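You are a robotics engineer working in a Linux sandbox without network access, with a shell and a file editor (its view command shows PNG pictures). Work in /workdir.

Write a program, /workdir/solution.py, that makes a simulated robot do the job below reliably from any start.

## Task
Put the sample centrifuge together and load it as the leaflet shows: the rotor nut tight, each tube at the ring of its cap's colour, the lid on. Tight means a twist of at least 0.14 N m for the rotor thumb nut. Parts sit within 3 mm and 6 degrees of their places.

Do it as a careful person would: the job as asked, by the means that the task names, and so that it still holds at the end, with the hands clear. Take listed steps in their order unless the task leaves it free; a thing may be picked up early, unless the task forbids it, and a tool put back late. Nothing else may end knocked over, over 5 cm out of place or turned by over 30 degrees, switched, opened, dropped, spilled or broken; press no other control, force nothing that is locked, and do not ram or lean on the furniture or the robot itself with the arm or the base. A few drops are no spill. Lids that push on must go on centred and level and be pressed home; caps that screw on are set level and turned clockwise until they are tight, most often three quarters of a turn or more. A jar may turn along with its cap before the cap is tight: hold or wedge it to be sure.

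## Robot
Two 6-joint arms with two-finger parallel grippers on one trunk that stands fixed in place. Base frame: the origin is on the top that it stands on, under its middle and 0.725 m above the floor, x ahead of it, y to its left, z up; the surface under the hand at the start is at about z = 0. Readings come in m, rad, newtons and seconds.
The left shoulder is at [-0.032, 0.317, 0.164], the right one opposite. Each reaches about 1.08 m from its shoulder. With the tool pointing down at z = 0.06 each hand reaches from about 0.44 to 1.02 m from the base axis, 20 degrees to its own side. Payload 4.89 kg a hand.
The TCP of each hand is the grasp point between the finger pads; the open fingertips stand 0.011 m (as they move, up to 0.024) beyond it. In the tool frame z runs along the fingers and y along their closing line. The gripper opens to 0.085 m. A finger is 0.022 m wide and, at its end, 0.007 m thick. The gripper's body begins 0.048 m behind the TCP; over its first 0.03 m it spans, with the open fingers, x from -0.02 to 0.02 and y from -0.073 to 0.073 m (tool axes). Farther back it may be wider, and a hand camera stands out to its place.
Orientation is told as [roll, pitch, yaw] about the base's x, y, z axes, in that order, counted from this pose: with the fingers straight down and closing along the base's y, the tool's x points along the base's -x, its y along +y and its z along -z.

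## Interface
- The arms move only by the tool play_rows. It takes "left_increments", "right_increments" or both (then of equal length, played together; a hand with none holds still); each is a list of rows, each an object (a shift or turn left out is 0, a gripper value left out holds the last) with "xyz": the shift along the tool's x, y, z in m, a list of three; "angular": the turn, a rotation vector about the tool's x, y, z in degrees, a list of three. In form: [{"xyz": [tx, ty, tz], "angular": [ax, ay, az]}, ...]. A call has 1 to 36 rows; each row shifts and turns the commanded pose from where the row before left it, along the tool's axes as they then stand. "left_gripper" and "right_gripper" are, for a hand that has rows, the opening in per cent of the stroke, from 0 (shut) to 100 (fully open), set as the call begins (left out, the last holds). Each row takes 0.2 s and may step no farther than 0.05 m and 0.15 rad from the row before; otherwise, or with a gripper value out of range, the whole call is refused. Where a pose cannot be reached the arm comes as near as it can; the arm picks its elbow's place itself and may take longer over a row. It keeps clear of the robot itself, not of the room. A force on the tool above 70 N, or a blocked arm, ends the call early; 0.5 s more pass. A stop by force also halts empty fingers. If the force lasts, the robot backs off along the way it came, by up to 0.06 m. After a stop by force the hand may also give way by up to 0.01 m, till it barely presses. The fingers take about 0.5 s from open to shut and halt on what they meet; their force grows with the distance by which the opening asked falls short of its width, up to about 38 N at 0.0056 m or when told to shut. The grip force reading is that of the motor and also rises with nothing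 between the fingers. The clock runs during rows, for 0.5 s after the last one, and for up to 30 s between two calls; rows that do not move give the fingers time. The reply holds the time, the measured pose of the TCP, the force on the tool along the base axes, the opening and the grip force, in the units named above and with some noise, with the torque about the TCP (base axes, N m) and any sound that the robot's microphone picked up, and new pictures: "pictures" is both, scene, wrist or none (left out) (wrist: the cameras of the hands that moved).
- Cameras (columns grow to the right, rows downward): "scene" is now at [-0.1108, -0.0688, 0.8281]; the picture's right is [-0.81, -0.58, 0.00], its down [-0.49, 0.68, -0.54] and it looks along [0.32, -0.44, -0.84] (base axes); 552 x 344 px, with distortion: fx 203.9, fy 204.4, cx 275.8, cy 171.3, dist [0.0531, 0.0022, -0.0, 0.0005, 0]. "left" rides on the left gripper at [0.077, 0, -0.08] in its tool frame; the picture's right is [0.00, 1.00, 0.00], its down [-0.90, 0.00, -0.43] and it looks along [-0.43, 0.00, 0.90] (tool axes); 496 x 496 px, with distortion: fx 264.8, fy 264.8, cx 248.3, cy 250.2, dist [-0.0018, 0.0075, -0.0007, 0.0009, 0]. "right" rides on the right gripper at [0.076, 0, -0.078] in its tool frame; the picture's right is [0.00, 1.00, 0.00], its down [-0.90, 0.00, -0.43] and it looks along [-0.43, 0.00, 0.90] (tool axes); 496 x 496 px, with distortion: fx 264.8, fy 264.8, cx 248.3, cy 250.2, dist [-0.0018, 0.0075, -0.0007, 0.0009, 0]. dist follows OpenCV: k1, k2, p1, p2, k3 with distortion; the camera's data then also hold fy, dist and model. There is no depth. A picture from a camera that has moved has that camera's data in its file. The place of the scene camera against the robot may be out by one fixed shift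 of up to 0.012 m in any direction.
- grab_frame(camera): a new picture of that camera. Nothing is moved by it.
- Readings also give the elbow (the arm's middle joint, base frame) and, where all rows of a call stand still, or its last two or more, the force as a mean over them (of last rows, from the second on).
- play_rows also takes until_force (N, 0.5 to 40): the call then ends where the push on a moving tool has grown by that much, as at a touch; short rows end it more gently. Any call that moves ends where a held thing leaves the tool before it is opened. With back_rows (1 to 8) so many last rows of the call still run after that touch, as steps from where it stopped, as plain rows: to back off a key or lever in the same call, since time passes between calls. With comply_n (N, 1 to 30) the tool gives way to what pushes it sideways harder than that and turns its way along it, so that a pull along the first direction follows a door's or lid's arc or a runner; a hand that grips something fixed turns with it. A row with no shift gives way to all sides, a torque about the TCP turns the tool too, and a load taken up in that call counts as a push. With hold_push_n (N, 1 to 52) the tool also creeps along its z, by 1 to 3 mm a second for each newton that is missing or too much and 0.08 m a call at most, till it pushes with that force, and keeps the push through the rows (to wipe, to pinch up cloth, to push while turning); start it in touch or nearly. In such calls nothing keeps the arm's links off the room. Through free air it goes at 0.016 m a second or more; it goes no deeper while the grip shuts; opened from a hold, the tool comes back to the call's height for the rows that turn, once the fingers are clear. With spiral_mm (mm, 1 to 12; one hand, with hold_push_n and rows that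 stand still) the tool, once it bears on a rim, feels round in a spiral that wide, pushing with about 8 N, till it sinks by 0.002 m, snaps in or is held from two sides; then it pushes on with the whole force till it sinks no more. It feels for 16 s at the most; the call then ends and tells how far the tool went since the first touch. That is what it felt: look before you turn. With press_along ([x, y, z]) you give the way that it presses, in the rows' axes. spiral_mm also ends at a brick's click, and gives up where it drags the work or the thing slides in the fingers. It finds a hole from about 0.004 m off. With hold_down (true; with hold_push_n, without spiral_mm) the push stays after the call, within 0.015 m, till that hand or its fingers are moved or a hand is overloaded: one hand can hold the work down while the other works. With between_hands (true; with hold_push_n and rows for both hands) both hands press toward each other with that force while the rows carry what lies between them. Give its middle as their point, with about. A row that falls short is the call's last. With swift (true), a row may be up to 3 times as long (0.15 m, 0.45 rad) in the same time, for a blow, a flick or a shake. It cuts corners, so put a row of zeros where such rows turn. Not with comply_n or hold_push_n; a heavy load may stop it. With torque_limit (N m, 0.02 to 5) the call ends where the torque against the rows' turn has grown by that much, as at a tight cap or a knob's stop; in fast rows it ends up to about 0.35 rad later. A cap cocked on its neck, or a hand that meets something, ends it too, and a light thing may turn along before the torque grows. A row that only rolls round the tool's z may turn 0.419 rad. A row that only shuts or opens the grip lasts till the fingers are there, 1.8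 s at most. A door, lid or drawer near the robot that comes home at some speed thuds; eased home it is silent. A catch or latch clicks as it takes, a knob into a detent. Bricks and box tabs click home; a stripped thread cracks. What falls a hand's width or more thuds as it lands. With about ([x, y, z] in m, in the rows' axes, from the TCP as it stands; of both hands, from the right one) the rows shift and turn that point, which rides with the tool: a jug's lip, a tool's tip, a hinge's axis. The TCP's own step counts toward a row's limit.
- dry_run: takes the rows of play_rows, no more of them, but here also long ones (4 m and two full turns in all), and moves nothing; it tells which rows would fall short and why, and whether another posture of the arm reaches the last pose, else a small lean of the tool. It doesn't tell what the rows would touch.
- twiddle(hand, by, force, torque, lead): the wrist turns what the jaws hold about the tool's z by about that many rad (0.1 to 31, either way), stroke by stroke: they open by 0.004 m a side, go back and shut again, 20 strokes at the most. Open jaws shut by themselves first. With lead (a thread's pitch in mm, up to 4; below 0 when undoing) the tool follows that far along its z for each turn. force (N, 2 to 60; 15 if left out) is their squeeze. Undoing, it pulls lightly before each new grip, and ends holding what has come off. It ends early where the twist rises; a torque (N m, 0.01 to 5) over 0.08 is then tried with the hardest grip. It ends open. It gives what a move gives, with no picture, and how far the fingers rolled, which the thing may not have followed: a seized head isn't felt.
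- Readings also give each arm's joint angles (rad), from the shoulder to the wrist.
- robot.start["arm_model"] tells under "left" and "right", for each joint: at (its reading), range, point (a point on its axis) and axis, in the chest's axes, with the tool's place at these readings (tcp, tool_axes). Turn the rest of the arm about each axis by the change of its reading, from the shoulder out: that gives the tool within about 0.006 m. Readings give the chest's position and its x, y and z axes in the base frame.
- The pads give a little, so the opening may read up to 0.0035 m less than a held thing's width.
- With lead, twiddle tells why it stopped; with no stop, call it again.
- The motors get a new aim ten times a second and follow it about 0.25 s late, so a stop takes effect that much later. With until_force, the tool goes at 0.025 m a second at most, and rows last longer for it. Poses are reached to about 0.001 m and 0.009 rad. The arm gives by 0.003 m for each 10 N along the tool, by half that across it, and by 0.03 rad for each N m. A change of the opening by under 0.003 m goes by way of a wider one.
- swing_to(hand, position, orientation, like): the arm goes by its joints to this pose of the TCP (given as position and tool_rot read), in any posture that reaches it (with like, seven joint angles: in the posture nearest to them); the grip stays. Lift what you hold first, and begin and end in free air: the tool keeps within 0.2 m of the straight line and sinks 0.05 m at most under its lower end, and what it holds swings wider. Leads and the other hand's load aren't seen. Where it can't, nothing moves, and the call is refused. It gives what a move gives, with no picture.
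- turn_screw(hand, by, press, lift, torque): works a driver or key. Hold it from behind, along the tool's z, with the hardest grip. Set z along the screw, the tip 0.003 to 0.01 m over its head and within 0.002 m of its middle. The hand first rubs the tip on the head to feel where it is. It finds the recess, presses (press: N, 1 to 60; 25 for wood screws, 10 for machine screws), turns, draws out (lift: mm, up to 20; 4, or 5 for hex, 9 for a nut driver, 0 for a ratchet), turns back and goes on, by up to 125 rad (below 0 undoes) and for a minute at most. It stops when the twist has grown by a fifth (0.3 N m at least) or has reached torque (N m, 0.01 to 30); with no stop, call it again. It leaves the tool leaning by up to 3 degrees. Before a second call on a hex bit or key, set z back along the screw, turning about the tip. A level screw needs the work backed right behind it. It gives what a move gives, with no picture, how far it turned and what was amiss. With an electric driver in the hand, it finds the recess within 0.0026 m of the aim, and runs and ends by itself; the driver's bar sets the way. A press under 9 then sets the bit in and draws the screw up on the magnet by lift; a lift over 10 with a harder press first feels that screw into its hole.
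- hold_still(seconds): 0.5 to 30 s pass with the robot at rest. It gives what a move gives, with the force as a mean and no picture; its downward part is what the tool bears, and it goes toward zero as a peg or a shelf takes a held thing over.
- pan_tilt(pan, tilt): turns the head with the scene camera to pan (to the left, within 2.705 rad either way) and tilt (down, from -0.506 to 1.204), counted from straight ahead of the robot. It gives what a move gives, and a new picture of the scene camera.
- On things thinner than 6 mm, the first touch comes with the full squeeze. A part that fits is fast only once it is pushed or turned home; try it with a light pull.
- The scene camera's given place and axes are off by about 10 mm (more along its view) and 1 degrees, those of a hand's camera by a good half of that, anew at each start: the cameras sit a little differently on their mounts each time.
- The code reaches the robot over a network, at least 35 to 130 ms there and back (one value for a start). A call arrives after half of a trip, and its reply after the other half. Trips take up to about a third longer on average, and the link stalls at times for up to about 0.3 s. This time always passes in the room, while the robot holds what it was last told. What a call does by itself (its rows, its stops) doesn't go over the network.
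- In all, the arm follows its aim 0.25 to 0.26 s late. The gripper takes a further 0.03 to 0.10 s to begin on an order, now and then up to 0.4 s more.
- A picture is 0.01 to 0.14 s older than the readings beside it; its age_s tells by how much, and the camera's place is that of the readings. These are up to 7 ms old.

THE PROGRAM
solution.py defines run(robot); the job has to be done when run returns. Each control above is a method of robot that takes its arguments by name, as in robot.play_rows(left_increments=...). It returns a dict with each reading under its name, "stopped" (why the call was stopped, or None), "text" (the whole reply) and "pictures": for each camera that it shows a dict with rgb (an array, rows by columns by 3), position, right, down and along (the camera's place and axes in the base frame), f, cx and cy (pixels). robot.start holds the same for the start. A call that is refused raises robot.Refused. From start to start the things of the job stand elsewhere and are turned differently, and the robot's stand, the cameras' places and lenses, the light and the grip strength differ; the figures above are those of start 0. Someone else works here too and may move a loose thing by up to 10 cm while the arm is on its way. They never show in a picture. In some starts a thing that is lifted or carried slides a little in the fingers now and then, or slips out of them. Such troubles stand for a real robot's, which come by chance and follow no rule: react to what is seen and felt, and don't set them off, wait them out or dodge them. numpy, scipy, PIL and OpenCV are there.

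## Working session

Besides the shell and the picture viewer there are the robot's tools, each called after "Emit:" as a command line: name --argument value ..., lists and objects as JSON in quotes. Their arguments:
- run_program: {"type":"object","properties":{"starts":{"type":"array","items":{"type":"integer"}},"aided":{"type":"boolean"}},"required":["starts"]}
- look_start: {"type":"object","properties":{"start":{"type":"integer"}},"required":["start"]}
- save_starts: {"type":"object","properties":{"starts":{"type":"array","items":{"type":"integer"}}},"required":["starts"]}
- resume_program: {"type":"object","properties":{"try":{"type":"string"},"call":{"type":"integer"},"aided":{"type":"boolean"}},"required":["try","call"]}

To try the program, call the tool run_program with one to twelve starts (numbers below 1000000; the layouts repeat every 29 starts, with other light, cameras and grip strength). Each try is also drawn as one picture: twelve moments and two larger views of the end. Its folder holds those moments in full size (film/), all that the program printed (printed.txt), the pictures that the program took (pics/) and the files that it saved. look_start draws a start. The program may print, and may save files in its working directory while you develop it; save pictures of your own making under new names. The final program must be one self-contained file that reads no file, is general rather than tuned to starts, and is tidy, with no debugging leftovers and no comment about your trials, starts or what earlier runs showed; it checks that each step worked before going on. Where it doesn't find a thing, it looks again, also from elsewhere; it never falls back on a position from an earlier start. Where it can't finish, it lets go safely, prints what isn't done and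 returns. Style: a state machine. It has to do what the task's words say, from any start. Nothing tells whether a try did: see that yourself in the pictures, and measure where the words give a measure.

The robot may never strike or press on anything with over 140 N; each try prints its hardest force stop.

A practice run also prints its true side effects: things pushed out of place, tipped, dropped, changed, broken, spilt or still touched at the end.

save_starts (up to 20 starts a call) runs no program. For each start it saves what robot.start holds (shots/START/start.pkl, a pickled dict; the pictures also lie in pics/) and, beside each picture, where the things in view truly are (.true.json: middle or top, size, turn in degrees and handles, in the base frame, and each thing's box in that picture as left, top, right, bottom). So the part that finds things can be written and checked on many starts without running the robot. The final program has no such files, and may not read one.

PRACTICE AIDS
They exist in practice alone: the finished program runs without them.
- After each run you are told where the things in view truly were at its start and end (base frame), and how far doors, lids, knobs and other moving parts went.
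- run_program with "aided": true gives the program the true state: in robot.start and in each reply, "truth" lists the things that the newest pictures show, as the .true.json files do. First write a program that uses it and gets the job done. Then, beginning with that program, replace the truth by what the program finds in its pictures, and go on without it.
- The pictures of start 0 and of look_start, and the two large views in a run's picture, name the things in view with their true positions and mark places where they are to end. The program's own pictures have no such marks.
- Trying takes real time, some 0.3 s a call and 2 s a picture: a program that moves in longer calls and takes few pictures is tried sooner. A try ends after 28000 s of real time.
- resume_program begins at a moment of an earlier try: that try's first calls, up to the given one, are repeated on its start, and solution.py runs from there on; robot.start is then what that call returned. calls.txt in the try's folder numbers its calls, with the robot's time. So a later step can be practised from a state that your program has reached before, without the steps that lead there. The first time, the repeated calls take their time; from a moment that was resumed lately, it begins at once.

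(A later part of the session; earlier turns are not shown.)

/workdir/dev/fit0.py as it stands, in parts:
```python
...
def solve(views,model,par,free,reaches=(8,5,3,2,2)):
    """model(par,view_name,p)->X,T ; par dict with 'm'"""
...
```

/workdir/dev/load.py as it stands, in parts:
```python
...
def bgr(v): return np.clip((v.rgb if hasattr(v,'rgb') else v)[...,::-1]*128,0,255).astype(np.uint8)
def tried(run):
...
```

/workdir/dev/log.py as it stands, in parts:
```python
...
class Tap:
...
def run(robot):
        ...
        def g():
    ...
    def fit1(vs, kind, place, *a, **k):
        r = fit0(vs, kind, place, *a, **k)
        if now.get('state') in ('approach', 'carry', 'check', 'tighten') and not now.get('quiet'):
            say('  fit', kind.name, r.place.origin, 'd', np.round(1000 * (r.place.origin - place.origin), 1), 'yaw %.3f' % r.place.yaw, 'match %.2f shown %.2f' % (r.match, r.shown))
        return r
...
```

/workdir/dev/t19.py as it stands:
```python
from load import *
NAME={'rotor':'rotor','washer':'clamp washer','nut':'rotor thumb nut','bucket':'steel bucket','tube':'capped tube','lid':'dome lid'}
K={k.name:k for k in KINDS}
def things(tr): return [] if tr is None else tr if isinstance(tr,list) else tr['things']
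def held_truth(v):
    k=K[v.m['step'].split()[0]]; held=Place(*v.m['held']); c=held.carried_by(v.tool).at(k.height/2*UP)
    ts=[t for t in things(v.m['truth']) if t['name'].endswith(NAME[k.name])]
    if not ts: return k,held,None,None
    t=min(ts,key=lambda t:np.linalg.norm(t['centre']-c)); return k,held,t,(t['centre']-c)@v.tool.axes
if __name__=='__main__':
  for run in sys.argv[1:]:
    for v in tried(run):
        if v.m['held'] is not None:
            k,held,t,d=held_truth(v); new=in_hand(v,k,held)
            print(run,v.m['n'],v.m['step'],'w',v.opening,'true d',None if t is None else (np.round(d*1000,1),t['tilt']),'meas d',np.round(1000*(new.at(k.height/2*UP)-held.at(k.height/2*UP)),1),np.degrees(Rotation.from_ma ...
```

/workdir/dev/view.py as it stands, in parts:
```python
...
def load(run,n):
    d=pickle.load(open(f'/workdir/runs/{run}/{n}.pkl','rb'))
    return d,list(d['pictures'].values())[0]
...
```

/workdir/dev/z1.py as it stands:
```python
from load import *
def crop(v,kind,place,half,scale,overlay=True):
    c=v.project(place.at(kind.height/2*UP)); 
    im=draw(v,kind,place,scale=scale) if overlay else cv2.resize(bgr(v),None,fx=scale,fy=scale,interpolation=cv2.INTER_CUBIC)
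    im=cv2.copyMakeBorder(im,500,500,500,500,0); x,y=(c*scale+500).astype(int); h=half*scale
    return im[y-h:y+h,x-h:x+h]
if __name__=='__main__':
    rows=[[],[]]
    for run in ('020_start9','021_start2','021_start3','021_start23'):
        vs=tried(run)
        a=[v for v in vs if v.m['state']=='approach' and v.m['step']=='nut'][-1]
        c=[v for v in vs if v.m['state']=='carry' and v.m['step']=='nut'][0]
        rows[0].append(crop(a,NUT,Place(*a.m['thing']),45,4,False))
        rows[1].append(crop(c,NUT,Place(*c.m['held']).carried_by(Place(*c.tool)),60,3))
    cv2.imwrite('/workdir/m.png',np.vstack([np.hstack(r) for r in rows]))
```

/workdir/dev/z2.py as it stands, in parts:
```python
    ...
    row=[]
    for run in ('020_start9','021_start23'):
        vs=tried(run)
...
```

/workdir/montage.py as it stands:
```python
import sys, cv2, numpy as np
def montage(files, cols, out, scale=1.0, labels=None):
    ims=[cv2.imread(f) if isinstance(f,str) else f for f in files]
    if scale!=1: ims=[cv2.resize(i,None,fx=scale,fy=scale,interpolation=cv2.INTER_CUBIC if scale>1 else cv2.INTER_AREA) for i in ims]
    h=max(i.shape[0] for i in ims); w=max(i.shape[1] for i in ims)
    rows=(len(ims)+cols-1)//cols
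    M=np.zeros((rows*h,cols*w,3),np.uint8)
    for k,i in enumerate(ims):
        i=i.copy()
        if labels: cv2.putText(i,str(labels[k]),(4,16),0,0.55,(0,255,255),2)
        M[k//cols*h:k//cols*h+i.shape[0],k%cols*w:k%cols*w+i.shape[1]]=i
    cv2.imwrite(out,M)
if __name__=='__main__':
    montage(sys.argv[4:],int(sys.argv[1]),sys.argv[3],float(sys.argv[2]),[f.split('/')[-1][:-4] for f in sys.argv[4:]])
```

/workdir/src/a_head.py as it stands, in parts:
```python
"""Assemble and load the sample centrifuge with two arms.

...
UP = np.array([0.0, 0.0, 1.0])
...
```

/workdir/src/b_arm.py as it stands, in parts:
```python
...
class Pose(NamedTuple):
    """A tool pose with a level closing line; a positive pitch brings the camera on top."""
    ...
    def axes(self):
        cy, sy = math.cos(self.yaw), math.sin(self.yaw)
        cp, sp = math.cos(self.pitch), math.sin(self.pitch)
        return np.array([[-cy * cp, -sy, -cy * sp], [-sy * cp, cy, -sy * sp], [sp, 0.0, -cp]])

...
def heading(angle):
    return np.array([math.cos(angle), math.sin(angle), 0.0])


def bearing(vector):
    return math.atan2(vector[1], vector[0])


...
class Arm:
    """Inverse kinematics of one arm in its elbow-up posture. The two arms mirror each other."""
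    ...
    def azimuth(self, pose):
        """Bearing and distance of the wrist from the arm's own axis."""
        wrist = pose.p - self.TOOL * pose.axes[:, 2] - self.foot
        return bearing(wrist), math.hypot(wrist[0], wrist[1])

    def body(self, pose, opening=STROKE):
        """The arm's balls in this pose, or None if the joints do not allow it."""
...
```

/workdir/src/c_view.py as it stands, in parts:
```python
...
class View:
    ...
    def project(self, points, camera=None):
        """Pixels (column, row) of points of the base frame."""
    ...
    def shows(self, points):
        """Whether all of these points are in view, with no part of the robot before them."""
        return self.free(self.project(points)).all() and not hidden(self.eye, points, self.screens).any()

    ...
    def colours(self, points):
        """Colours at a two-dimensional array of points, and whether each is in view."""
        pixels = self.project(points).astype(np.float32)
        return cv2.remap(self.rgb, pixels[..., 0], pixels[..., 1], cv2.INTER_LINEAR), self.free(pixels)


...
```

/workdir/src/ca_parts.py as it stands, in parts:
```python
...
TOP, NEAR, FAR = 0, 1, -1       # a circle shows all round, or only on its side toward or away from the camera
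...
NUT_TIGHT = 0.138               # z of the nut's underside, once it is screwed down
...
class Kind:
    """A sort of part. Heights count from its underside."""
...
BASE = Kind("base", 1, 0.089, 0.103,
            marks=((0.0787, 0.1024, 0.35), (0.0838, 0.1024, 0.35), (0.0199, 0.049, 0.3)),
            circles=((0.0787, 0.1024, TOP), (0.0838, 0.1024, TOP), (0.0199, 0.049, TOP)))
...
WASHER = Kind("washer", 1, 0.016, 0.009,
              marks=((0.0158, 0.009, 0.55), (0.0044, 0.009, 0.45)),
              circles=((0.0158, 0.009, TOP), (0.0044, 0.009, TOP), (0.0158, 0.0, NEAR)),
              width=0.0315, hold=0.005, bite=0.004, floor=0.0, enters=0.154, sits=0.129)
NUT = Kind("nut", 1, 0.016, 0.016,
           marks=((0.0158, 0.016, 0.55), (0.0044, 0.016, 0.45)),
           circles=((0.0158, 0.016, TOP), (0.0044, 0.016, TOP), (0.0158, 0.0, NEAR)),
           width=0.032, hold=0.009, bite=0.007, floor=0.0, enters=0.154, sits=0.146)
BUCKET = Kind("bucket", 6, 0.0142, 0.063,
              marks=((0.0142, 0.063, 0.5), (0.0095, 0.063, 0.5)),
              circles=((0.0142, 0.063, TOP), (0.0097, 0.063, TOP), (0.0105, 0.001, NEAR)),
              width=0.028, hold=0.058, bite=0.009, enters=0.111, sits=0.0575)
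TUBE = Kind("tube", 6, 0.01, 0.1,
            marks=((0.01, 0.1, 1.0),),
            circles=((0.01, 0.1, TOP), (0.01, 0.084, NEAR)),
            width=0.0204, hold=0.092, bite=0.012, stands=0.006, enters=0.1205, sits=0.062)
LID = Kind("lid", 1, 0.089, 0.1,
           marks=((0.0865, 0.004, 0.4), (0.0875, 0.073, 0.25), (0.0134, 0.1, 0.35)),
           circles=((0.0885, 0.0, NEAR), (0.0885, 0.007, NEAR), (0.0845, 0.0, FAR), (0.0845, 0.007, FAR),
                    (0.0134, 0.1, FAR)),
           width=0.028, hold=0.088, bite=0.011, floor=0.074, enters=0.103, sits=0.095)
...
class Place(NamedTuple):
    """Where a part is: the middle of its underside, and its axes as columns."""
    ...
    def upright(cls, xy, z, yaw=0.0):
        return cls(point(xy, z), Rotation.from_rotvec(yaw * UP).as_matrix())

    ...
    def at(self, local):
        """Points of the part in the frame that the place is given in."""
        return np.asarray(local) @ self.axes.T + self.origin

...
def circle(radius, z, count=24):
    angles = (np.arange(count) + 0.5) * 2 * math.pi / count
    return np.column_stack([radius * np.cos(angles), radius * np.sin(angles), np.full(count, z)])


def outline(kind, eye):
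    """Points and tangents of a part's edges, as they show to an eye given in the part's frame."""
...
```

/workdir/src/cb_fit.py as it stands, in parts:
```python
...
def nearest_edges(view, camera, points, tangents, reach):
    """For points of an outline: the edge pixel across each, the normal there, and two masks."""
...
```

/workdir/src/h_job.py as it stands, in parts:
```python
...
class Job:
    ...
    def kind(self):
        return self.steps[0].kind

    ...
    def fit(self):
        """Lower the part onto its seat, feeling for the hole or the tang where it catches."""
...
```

View /workdir/m.png

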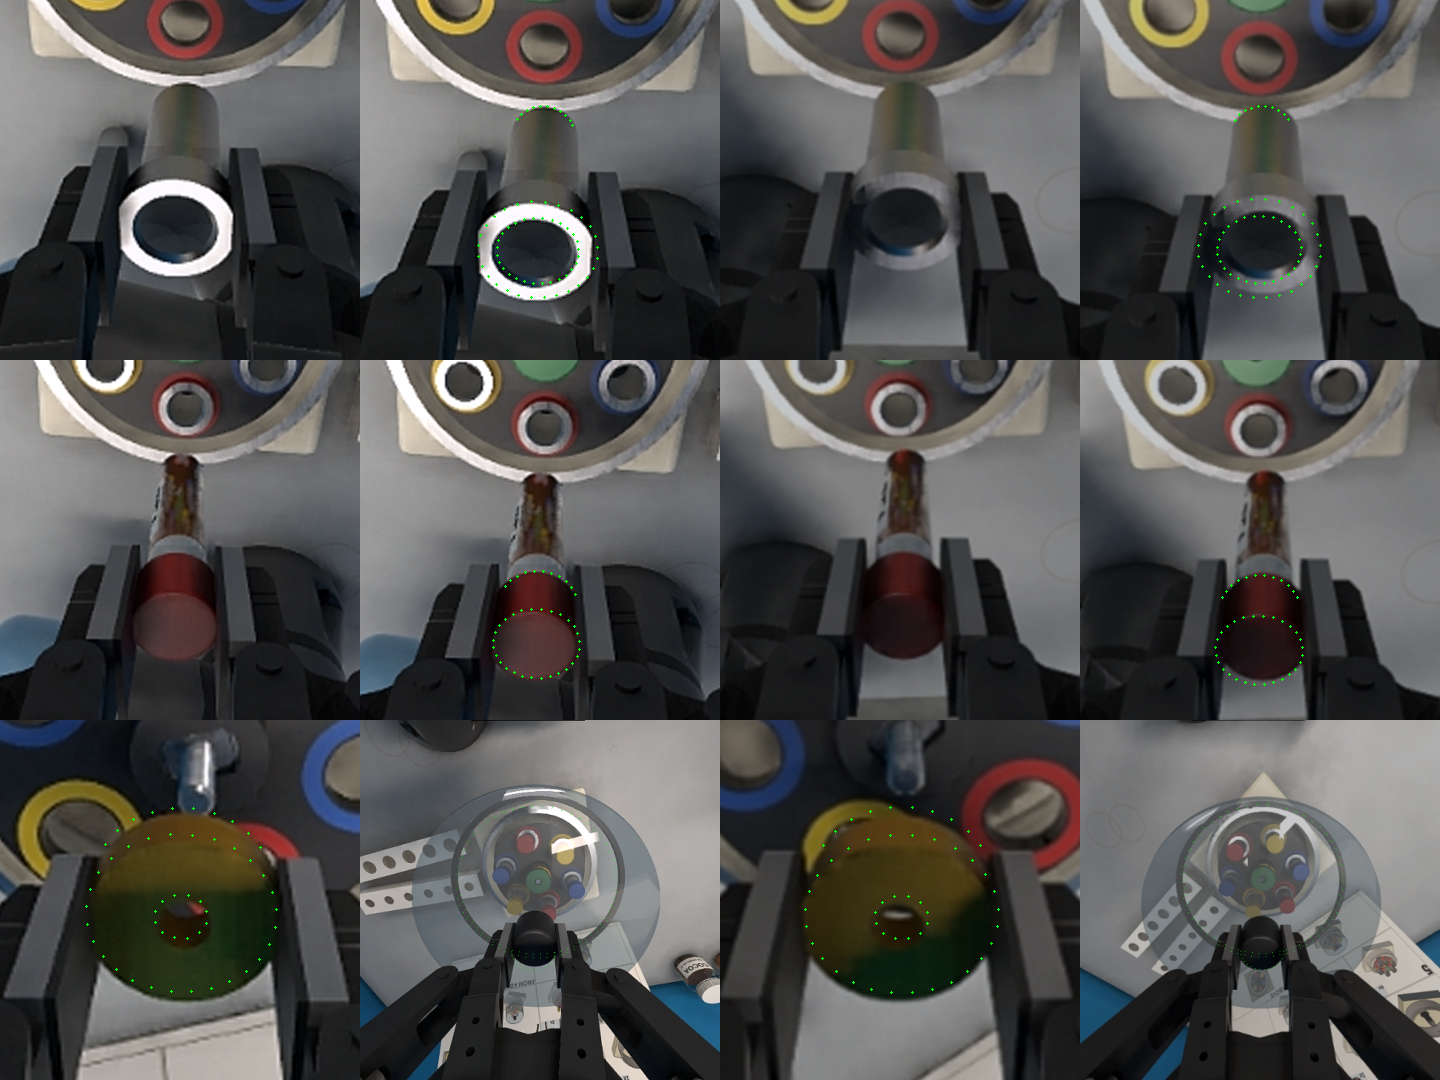

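```bash
cd /workdir/dev; cat > t21.py <<'E'
from t19 import *
import dataclasses
RUNS=('020_start9','020_start2','021_start2','021_start3','021_start22','021_start23')
ALL=[v for r in RUNS for v in tried(r) if np.abs(v.mount).max()>0]
def samples(kind,dmax):
    out=[]
    for v in ALL:
        for t in things(v.m['truth']):
            nm=t['name']
            if not (nm.endswith(NAME[kind.name]) if kind is not BASE else 'centrifuge' in nm) or t.get('tilt',0)>1: continue
            z=t['foot_top_z'][0]; held=v.m['held'] is not None and v.m['step'].startswith(kind.name) and z>0.07 and np.linalg.norm(np.array(t['centre'])-v.tool[0])<0.09
            if not held and min(abs(z-a) for a in (kind.stands,kind.sits if kind is not NUT else NUT_TIGHT))>0.0015: continue
            if not held and kind is not LID and z>0.03 and kind in (WASHER,) and v.m['step']!='washer': continue
            if not held and z>0.03 and kind is BUCKET: continue
            if not held and z>0.03 and v.m['step']=='lid' and kind is not LID: continue
            pl=Place.upright(t['centre'],z if held else min((kind.stands,kind.sits if kind is not NUT else NUT_TIGHT),key=lambda a:abs(a-z)))
            top=pl.at(kind.height*UP)
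            if np.linalg.norm(top-v.eye)<dmax and (held or v.shows(top+circle(kind.radius,0,8))): out.append((v,pl,held))
    return out
def edges(v,pl,r,z,side,reach):
    k=Kind('x',1,0,0,(),((r,z,side),)); pts,tan=outline(k,(v.eye-pl.origin)@pl.axes)
    if not len(pts): return None
    px,nm,seen,found=nearest_edges(v,(v.eye,v.axes),pl.at(pts),tan@pl.axes.T,reach)
    return (pts[found]-z*UP)/r,px[found],nm[found],seen.sum()
def bundle(kind,circles,dmax=0.25,only=None):
    S=[s for s in samples(kind,dmax) if only is None or s[2]==only]; C=np.array([c[:2] for c in circles]); D=np.zeros((len(S),3))
    for reach in (4,3,2.5,2,1.5,1.5):
        n=2*len(C); H=np.zeros((n+3*len(S),)*2); g=np.zeros(len(H)); st=np.zeros((len(C),2))
        for i,(v,pl,held) in enumerate(S):
            p=pl._replace(origin=pl.origin+D[i]); idx=n+3*i+np.arange(3)
            w=1/np.array([0.0007,0.0007,0.0007 if held else 0.0004])**2; H[idx,idx]+=w; g[idx]+=w*D[i]
            for j,(r,z) in enumerate(C):
                e=edges(v,p,r,z,circles[j][2],reach)
                if e is None or not len(e[0]): continue
                u,px,nm,seen=e; f=lambda r,z,d:((v.project(p.at(r*u+z*UP)+d)-px)*nm).sum(1)
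                m=f(r,z,0); h=1e-5; J=np.column_stack([f(r+h,z,0),f(r,z+h,0),*(f(r,z,h*a) for a in np.eye(3))]); J=(J-m[:,None])/h
                W=0.3/((reach/4)**2+m**2); ii=np.r_[2*j,2*j+1,idx]; H[np.ix_(ii,ii)]+=J.T*W@J; g[ii]+=J.T*W@m; st[j]+=((abs(m)<0.7).sum(),seen)
        H[range(n),range(n)]+=1/0.002**2
        d=-np.linalg.solve(H,g); C=C+d[:n].reshape(-1,2); D+=d[n:].reshape(-1,3)
    print(kind.name,len(S),'views','D rms',np.round(1000*np.sqrt((D**2).mean(0)),2),'mean z',round(1000*D[:,2].mean(),2))
    for c,a,s in zip(C,circles,st): print('   ',a,'->',np.round(c,4),'match %.2f'%(s[0]/max(s[1],1)))
if __name__=='__main__':
    print({t['name'] for v in ALL for t in things(v.m['truth'])})
    bundle(WASHER,WASHER.circles)
    bundle(NUT,((0.0152,0.016,TOP),(0.0042,0.016,TOP),(0.0155,0.004,NEAR)))
    bundle(BUCKET,BUCKET.circles+((0.0142,0.053,NEAR),))
    bundle(TUBE,TUBE.circles,0.2)
    bundle(TUBE,TUBE.circles+((0.007,0.001,NEAR),),0.2,True)
    bundle(LID,LID.circles+((0.0875,0.07,TOP),),0.3)
E
python3 t21.py
```

```text
{'purple filter', 'bucket holder', 'red capped tube', 'white filter', 'blue capped tube', 'yellow capped tube', 'wheel knob', 'red filter', 'filter wheel leaflet', 'lentils jar', 'yellow filter', 'dome lid', 'green filter', 'rice jar', 'rotor thumb nut', 'clamp washer', 'steel bucket', 'centrifuge base', 'tube holder', 'orange filter', 'cocoa jar', 'centrifuge leaflet', 'rotor', 'teal filter', 'blue filter'}
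washer 29 views D rms [0.93 0.65 0.32] mean z -0.05
    (0.0158, 0.009, 0) -> [0.016  0.0096] match 0.93
    (0.0044, 0.009, 0) -> [0.0044 0.0098] match 0.85
    (0.0158, 0.0, 1) -> [ 0.0143 -0.0029] match 0.63
nut 88 views D rms [0.72 0.68 0.13] mean z 0.0
    (0.0152, 0.016, 0) -> [0.0155 0.0159] match 0.70
    (0.0042, 0.016, 0) -> [0.0031 0.0154] match 0.80
    (0.0155, 0.004, 1) -> [0.016  0.0052] match 0.51
bucket 51 views D rms [0.63 0.85 0.39] mean z -0.03
    (0.0142, 0.063, 0) -> [0.0139 0.0636] match 0.87
    (0.0097, 0.063, 0) -> [0.0098 0.0638] match 0.77
    (0.0105, 0.001, 1) -> [0.0106 0.002 ] match 0.49
    (0.0142, 0.053, 1) -> [0.014  0.0535] match 0.57
tube 104 views D rms [0.56 0.74 0.21] mean z 0.0
    (0.01, 0.1, 0) -> [0.0101 0.1004] match 0.76
    (0.01, 0.084, 1) -> [0.0102 0.0856] match 0.82
tube 12 views D rms [0.43 0.68 0.49] mean z 0.0
    (0.01, 0.1, 0) -> [0.0099 0.1008] match 0.73
    (0.01, 0.084, 1) -> [0.0102 0.0856] match 0.78
    (0.007, 0.001, 1) -> [ 0.0056 -0.0019] match 0.40
lid 5 views D rms [1.19 0.98 1.01] mean z 0.38
    (0.0885, 0.0, 1) -> [0.0885 0.    ] match 0.00
    (0.0885, 0.007, 1) -> [0.0885 0.007 ] match 0.00
    (0.0845, 0.0, -1) -> [0.083 0.003] match 0.76
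    (0.0845, 0.007, -1) -> [0.0829 0.0037] match 0.76
    (0.0134, 0.1, -1) -> [0.0137 0.1005] match 0.96
    (0.0875, 0.07, 0) -> [0.0864 0.0732] match 0.69
```

```bash
cd /workdir/dev; cat > t22.py <<'E'
from t21 import *
from z1 import crop
c=((0.0885,0.0,NEAR),(0.085,0.007,NEAR),(0.085,0.0,FAR),(0.0885,0.007,FAR),(0.0137,0.1005,FAR),(0.0864,0.0732,FAR))
bundle(LID,c,0.42)
bundle(LID,c,0.25)
S=samples(LID,0.25)
print(len(S))
ims=[]
for v,pl,h in S[:3]+S[-1:]:
    im=cv2.resize(bgr(v),None,fx=3,fy=3,interpolation=cv2.INTER_CUBIC)
    for (r,z,s),col in zip(((0.0885,0,0),(0.0885,0.007,0),(0.0845,0,0),(0.0864,0.0732,0)),((0,255,0),(0,0,255),(0,255,255),(255,0,255))):
        for u in v.project(pl.at(circle(r,z,60))): cv2.circle(im,tuple(np.rint((u+.5)*3-.5).astype(int).tolist()),1,col,-1)
    ims.append(im[200:900,740:1400][::1,::1])
cv2.imwrite('/workdir/m.png',np.vstack([np.hstack(ims[:2]),np.hstack(ims[2:4])]))
E
python3 t22.py
```

```text
lid 6 views D rms [1.01 0.94 1.06] mean z 0.32
    (0.0885, 0.0, 1) -> [0.0885 0.    ] match 0.00
    (0.085, 0.007, 1) -> [0.085 0.007] match 0.00
    (0.085, 0.0, -1) -> [0.0836 0.0015] match 0.72
    (0.0885, 0.007, -1) -> [0.0883 0.0079] match 0.82
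    (0.0137, 0.1005, -1) -> [0.0138 0.1002] match 0.91
    (0.0864, 0.0732, -1) -> [0.0867 0.0732] match 0.70
lid 3 views D rms [0.74 0.96 1.35] mean z 0.57
    (0.0885, 0.0, 1) -> [0.0885 0.    ] match 0.00
    (0.085, 0.007, 1) -> [0.085 0.007] match 0.00
    (0.085, 0.0, -1) -> [0.0839 0.0014] match 0.72
    (0.0885, 0.007, -1) -> [0.088  0.0087] match 0.70
    (0.0137, 0.1005, -1) -> [0.0134 0.1011] match 0.75
    (0.0864, 0.0732, -1) -> [0.0861 0.0748] match 0.58
3
```

View /workdir/m.png

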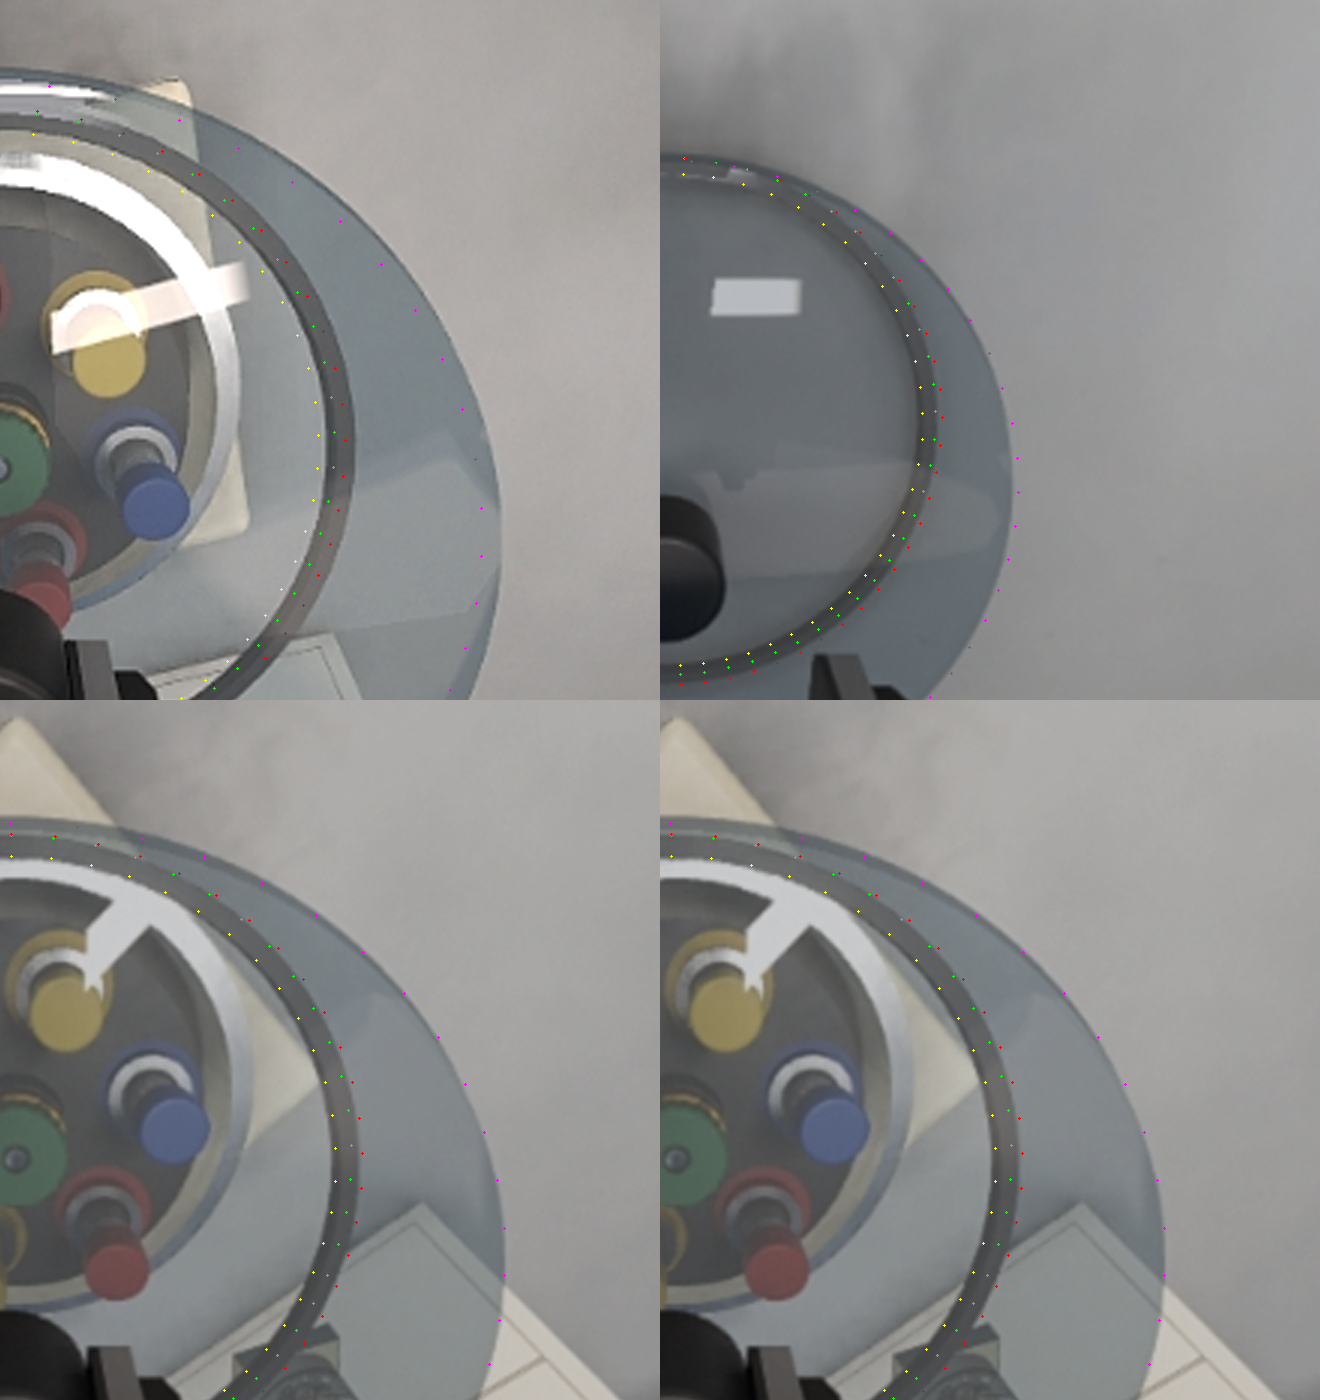

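```bash
cd /workdir; grep -l dry_run dev/*.py runs/*/*.py runs/*/calls.txt 2>/dev/null | head; grep -h -i "dry\|would\|falls short" runs/00*/printed.txt | cut -c1-420 | sort | uniq | awk 'NR%12==1' | head -8; grep -h -o "[a-z ]*out of reach[^|]*" runs/02*/log.txt | cut -c1-200 | sort | uniq -c | sort -rn | head
```

```text
runs/006_start2/solution.py
runs/006_start2/calls.txt
0.005 -1.57 right hand would fall short: row 5, 6, 7, 8, 9, 10, 11, 12, 13, 14, 15, 16, 17, 18, 19, 20, 21 (row 5: the arm would meet the robot's body; short by 0.004 m and 0.0 rad; no clear posture reaches the last pose from here)
0.2 -1.57 right hand would fall short: row 14, 15, 16, 17, 18, 19, 20, 21 (row 14: the arm would meet the robot's body; short by 0.009 m and 0.0 rad; no clear posture reaches the last pose from here)
      1  right hand out of reach, approached as far as the arm can: row 12 (row 12: the arm would meet the robot's body; short by 0.005 m and 0.0 rad)
      1  right hand out of reach, approached as far as the arm can: row 1 (row 1: the arm would meet the robot's body; short by 0.007 m and 0.0 rad)
```

```bash
cd /workdir/dev; cat t13.py | head -40; python3 - <<'E'
from load import *
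st=pickle.load(open('/workdir/shots/3/start.pkl','rb'))
arm=Arm('right',st['arm_model']['right']); print(arm.foot)
for p in ((0.227,-0.3845,0.1305),(0.2343,-0.3836,0.13),(0.2198,-0.3906,0.0772),(0.219,-0.3915,0.0839),(0.2232,-0.393,0.142),(0.229,-0.392,0.072)):
    b=arm.body(Pose(np.array(p),0.789,0.262),0.048)
    outer=np.vstack([b.links[-5:],b.hand,b.fingers]); inner=np.vstack([arm.column,b.shoulder])
    d=np.linalg.norm(outer[:,None,:3]-inner[None,:,:3],axis=2)-outer[:,None,3]-inner[None,:,3]
    print(p,d.min().round(4),np.unravel_index(d.argmin(),d.shape),arm.azimuth(Pose(np.array(p),0.789,0.262)))
E
```

```text
from load import *
class R: pass
def setup(s,b,things):
    r=R(); r.start=pickle.load(open(f'/workdir/shots/{s}/start.pkl','rb'))
    job=Job(r); room=job.room
    room.base=Thing(BASE,Place.upright(b,0,math.pi/2),1); room.wall=b[1]-.548; room.back=b[0]+.39; room.clutter=.045; job.rig.stops=None
    for k,c in things: room.add(Thing(k,Place.upright(c,k.stands),1))
    return job
def why(job,hand,pose,opening,skip):
    rig=job.rig; arm,room=rig.arms[hand],rig.room; body=arm.body(pose,opening)
    if body is None: return -1,'ik'
    if not rig.housing_free(hand,body): return -1,'housing'
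    ends,middle=body.fingers,np.vstack([body.links,body.hand]); balls=np.vstack([body.shoulder,middle,ends])
    return min((room.wall_gap(balls),'wall'),(room.thing_gap(middle),'middle'),(room.thing_gap(body.shoulder,[room.base]),'sh'),(room.thing_gap(ends,skip)+.008,'ends'),(float((middle[:,2]-middle[:,3]).min())-room.clutter+.015,'clutter'),(arm.self_gap(body,NO_BALLS)-.008,'self'),(ball_gap(balls,Room.POLE)-.008,'pole'))
if __name__=='__main__':
  for s,b,k,c in ((3,(.23,.01),BUCKET,(.089,-.001)),(22,(.33,-.44),WASHER,(.15,-.487)),(17,(.28,.01),BUCKET,(.421,.02))):
    job=setup(s,b,[(k,c)]); t=job.room.things[0]; res=[]
    for h in HANDS:
        for pitch in np.arange(-1.2,1.3,.1):
            for yaw in YAWS:
                p=grip_pose(t,yaw,pitch); g=min(why(job,h,p,k.width+.02,[t]),why(job,h,backed_off(p),k.width+.02,[t]),why(job,h,lifted(p,k),k.width,[t])); res.append((round(g[0],4),g[1],h,round(pitch,2),round(math.degrees(yaw))))
    print(s,sorted(res,reverse=True)[:8])
[ 0.06 -0.42  0.  ]
(0.227, -0.3845, 0.1305) 0.044 (np.int64(17), np.int64(6)) (0.3620702808736032, 0.22580206464320746)
(0.2343, -0.3836, 0.13) 0.0522 (np.int64(17), np.int64(6)) (0.3545833637841718, 0.2329540917873531)
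(0.2198, -0.3906, 0.0772) 0.0328 (np.int64(12), np.int64(6)) (0.34752971485694034, 0.21693111783380256)
(0.219, -0.3915, 0.0839) 0.0306 (np.int64(12), np.int64(6)) (0.3448719744704884, 0.21587318811099498)
(0.2232, -0.393, 0.142) 0.039 (np.int64(17), np.int64(6)) (0.33196181282343806, 0.21933705098978168)
(0.229, -0.392, 0.072) 0.0423 (np.int64(8), np.int64(4)) (0.32776542962096017, 0.22514827964523115)
```

```bash
cd /workdir/dev; cat > t23.py <<'E'
from t21 import *
# silhouette radius of long parts from held / close views
for kind,spans in ((BUCKET,((0.008,0.02),(0.02,0.035),(0.035,0.048),(0.055,0.062))),(TUBE,((0.008,0.03),(0.03,0.05),(0.05,0.08),(0.087,0.098)))):
    S=samples(kind,0.22)
    for z0,z1 in spans:
        rs=np.arange(0.005,0.016,0.0002); tot=np.zeros(len(rs))
        for v,pl,h in S:
            pl=fit([v],kind,pl,(0.001,0.001,0,0,0,0)).place
            e=(v.eye-pl.origin)@pl.axes; d=math.hypot(*e[:2])
            if d<0.03: continue
            for i,r in enumerate(rs):
                for s in (1,-1):
                    o=heading(bearing(e)+s*math.acos(r/d)); z=np.linspace(z0,z1,6)[:,None]*UP
                    a,b=(v.colours(pl.at(z+(r+k)*o)[None]) for k in (-0.0004,0.0004))
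                    tot[i]+=(np.minimum(np.linalg.norm(np.sqrt(a[0]+.05)-np.sqrt(b[0]+.05),axis=-1),0.15)*a[1]).sum()
        print(kind.name,len(S),z0,z1,rs[np.argsort(-tot)[:4]],(tot.max()/np.median(tot)).round(1))
E
python3 t23.py
```

```text
bucket 49 0.008 0.02 [0.011  0.0108 0.0112 0.0106] 3.5
bucket 49 0.02 0.035 [0.011  0.0112 0.0108 0.0114] 3.1
bucket 49 0.035 0.048 [0.0114 0.0112 0.0116 0.011 ] 1.9
bucket 49 0.055 0.062 [0.0094 0.0092 0.0096 0.009 ] 2.4
tube 105 0.008 0.03 [0.0068 0.0066 0.007  0.0072] 1.7
tube 105 0.03 0.05 [0.0078 0.0086 0.0084 0.008 ] 1.6
tube 105 0.05 0.08 [0.0084 0.0082 0.0086 0.008 ] 1.7
tube 105 0.087 0.098 [0.01   0.0102 0.0098 0.0104] 3.6
```

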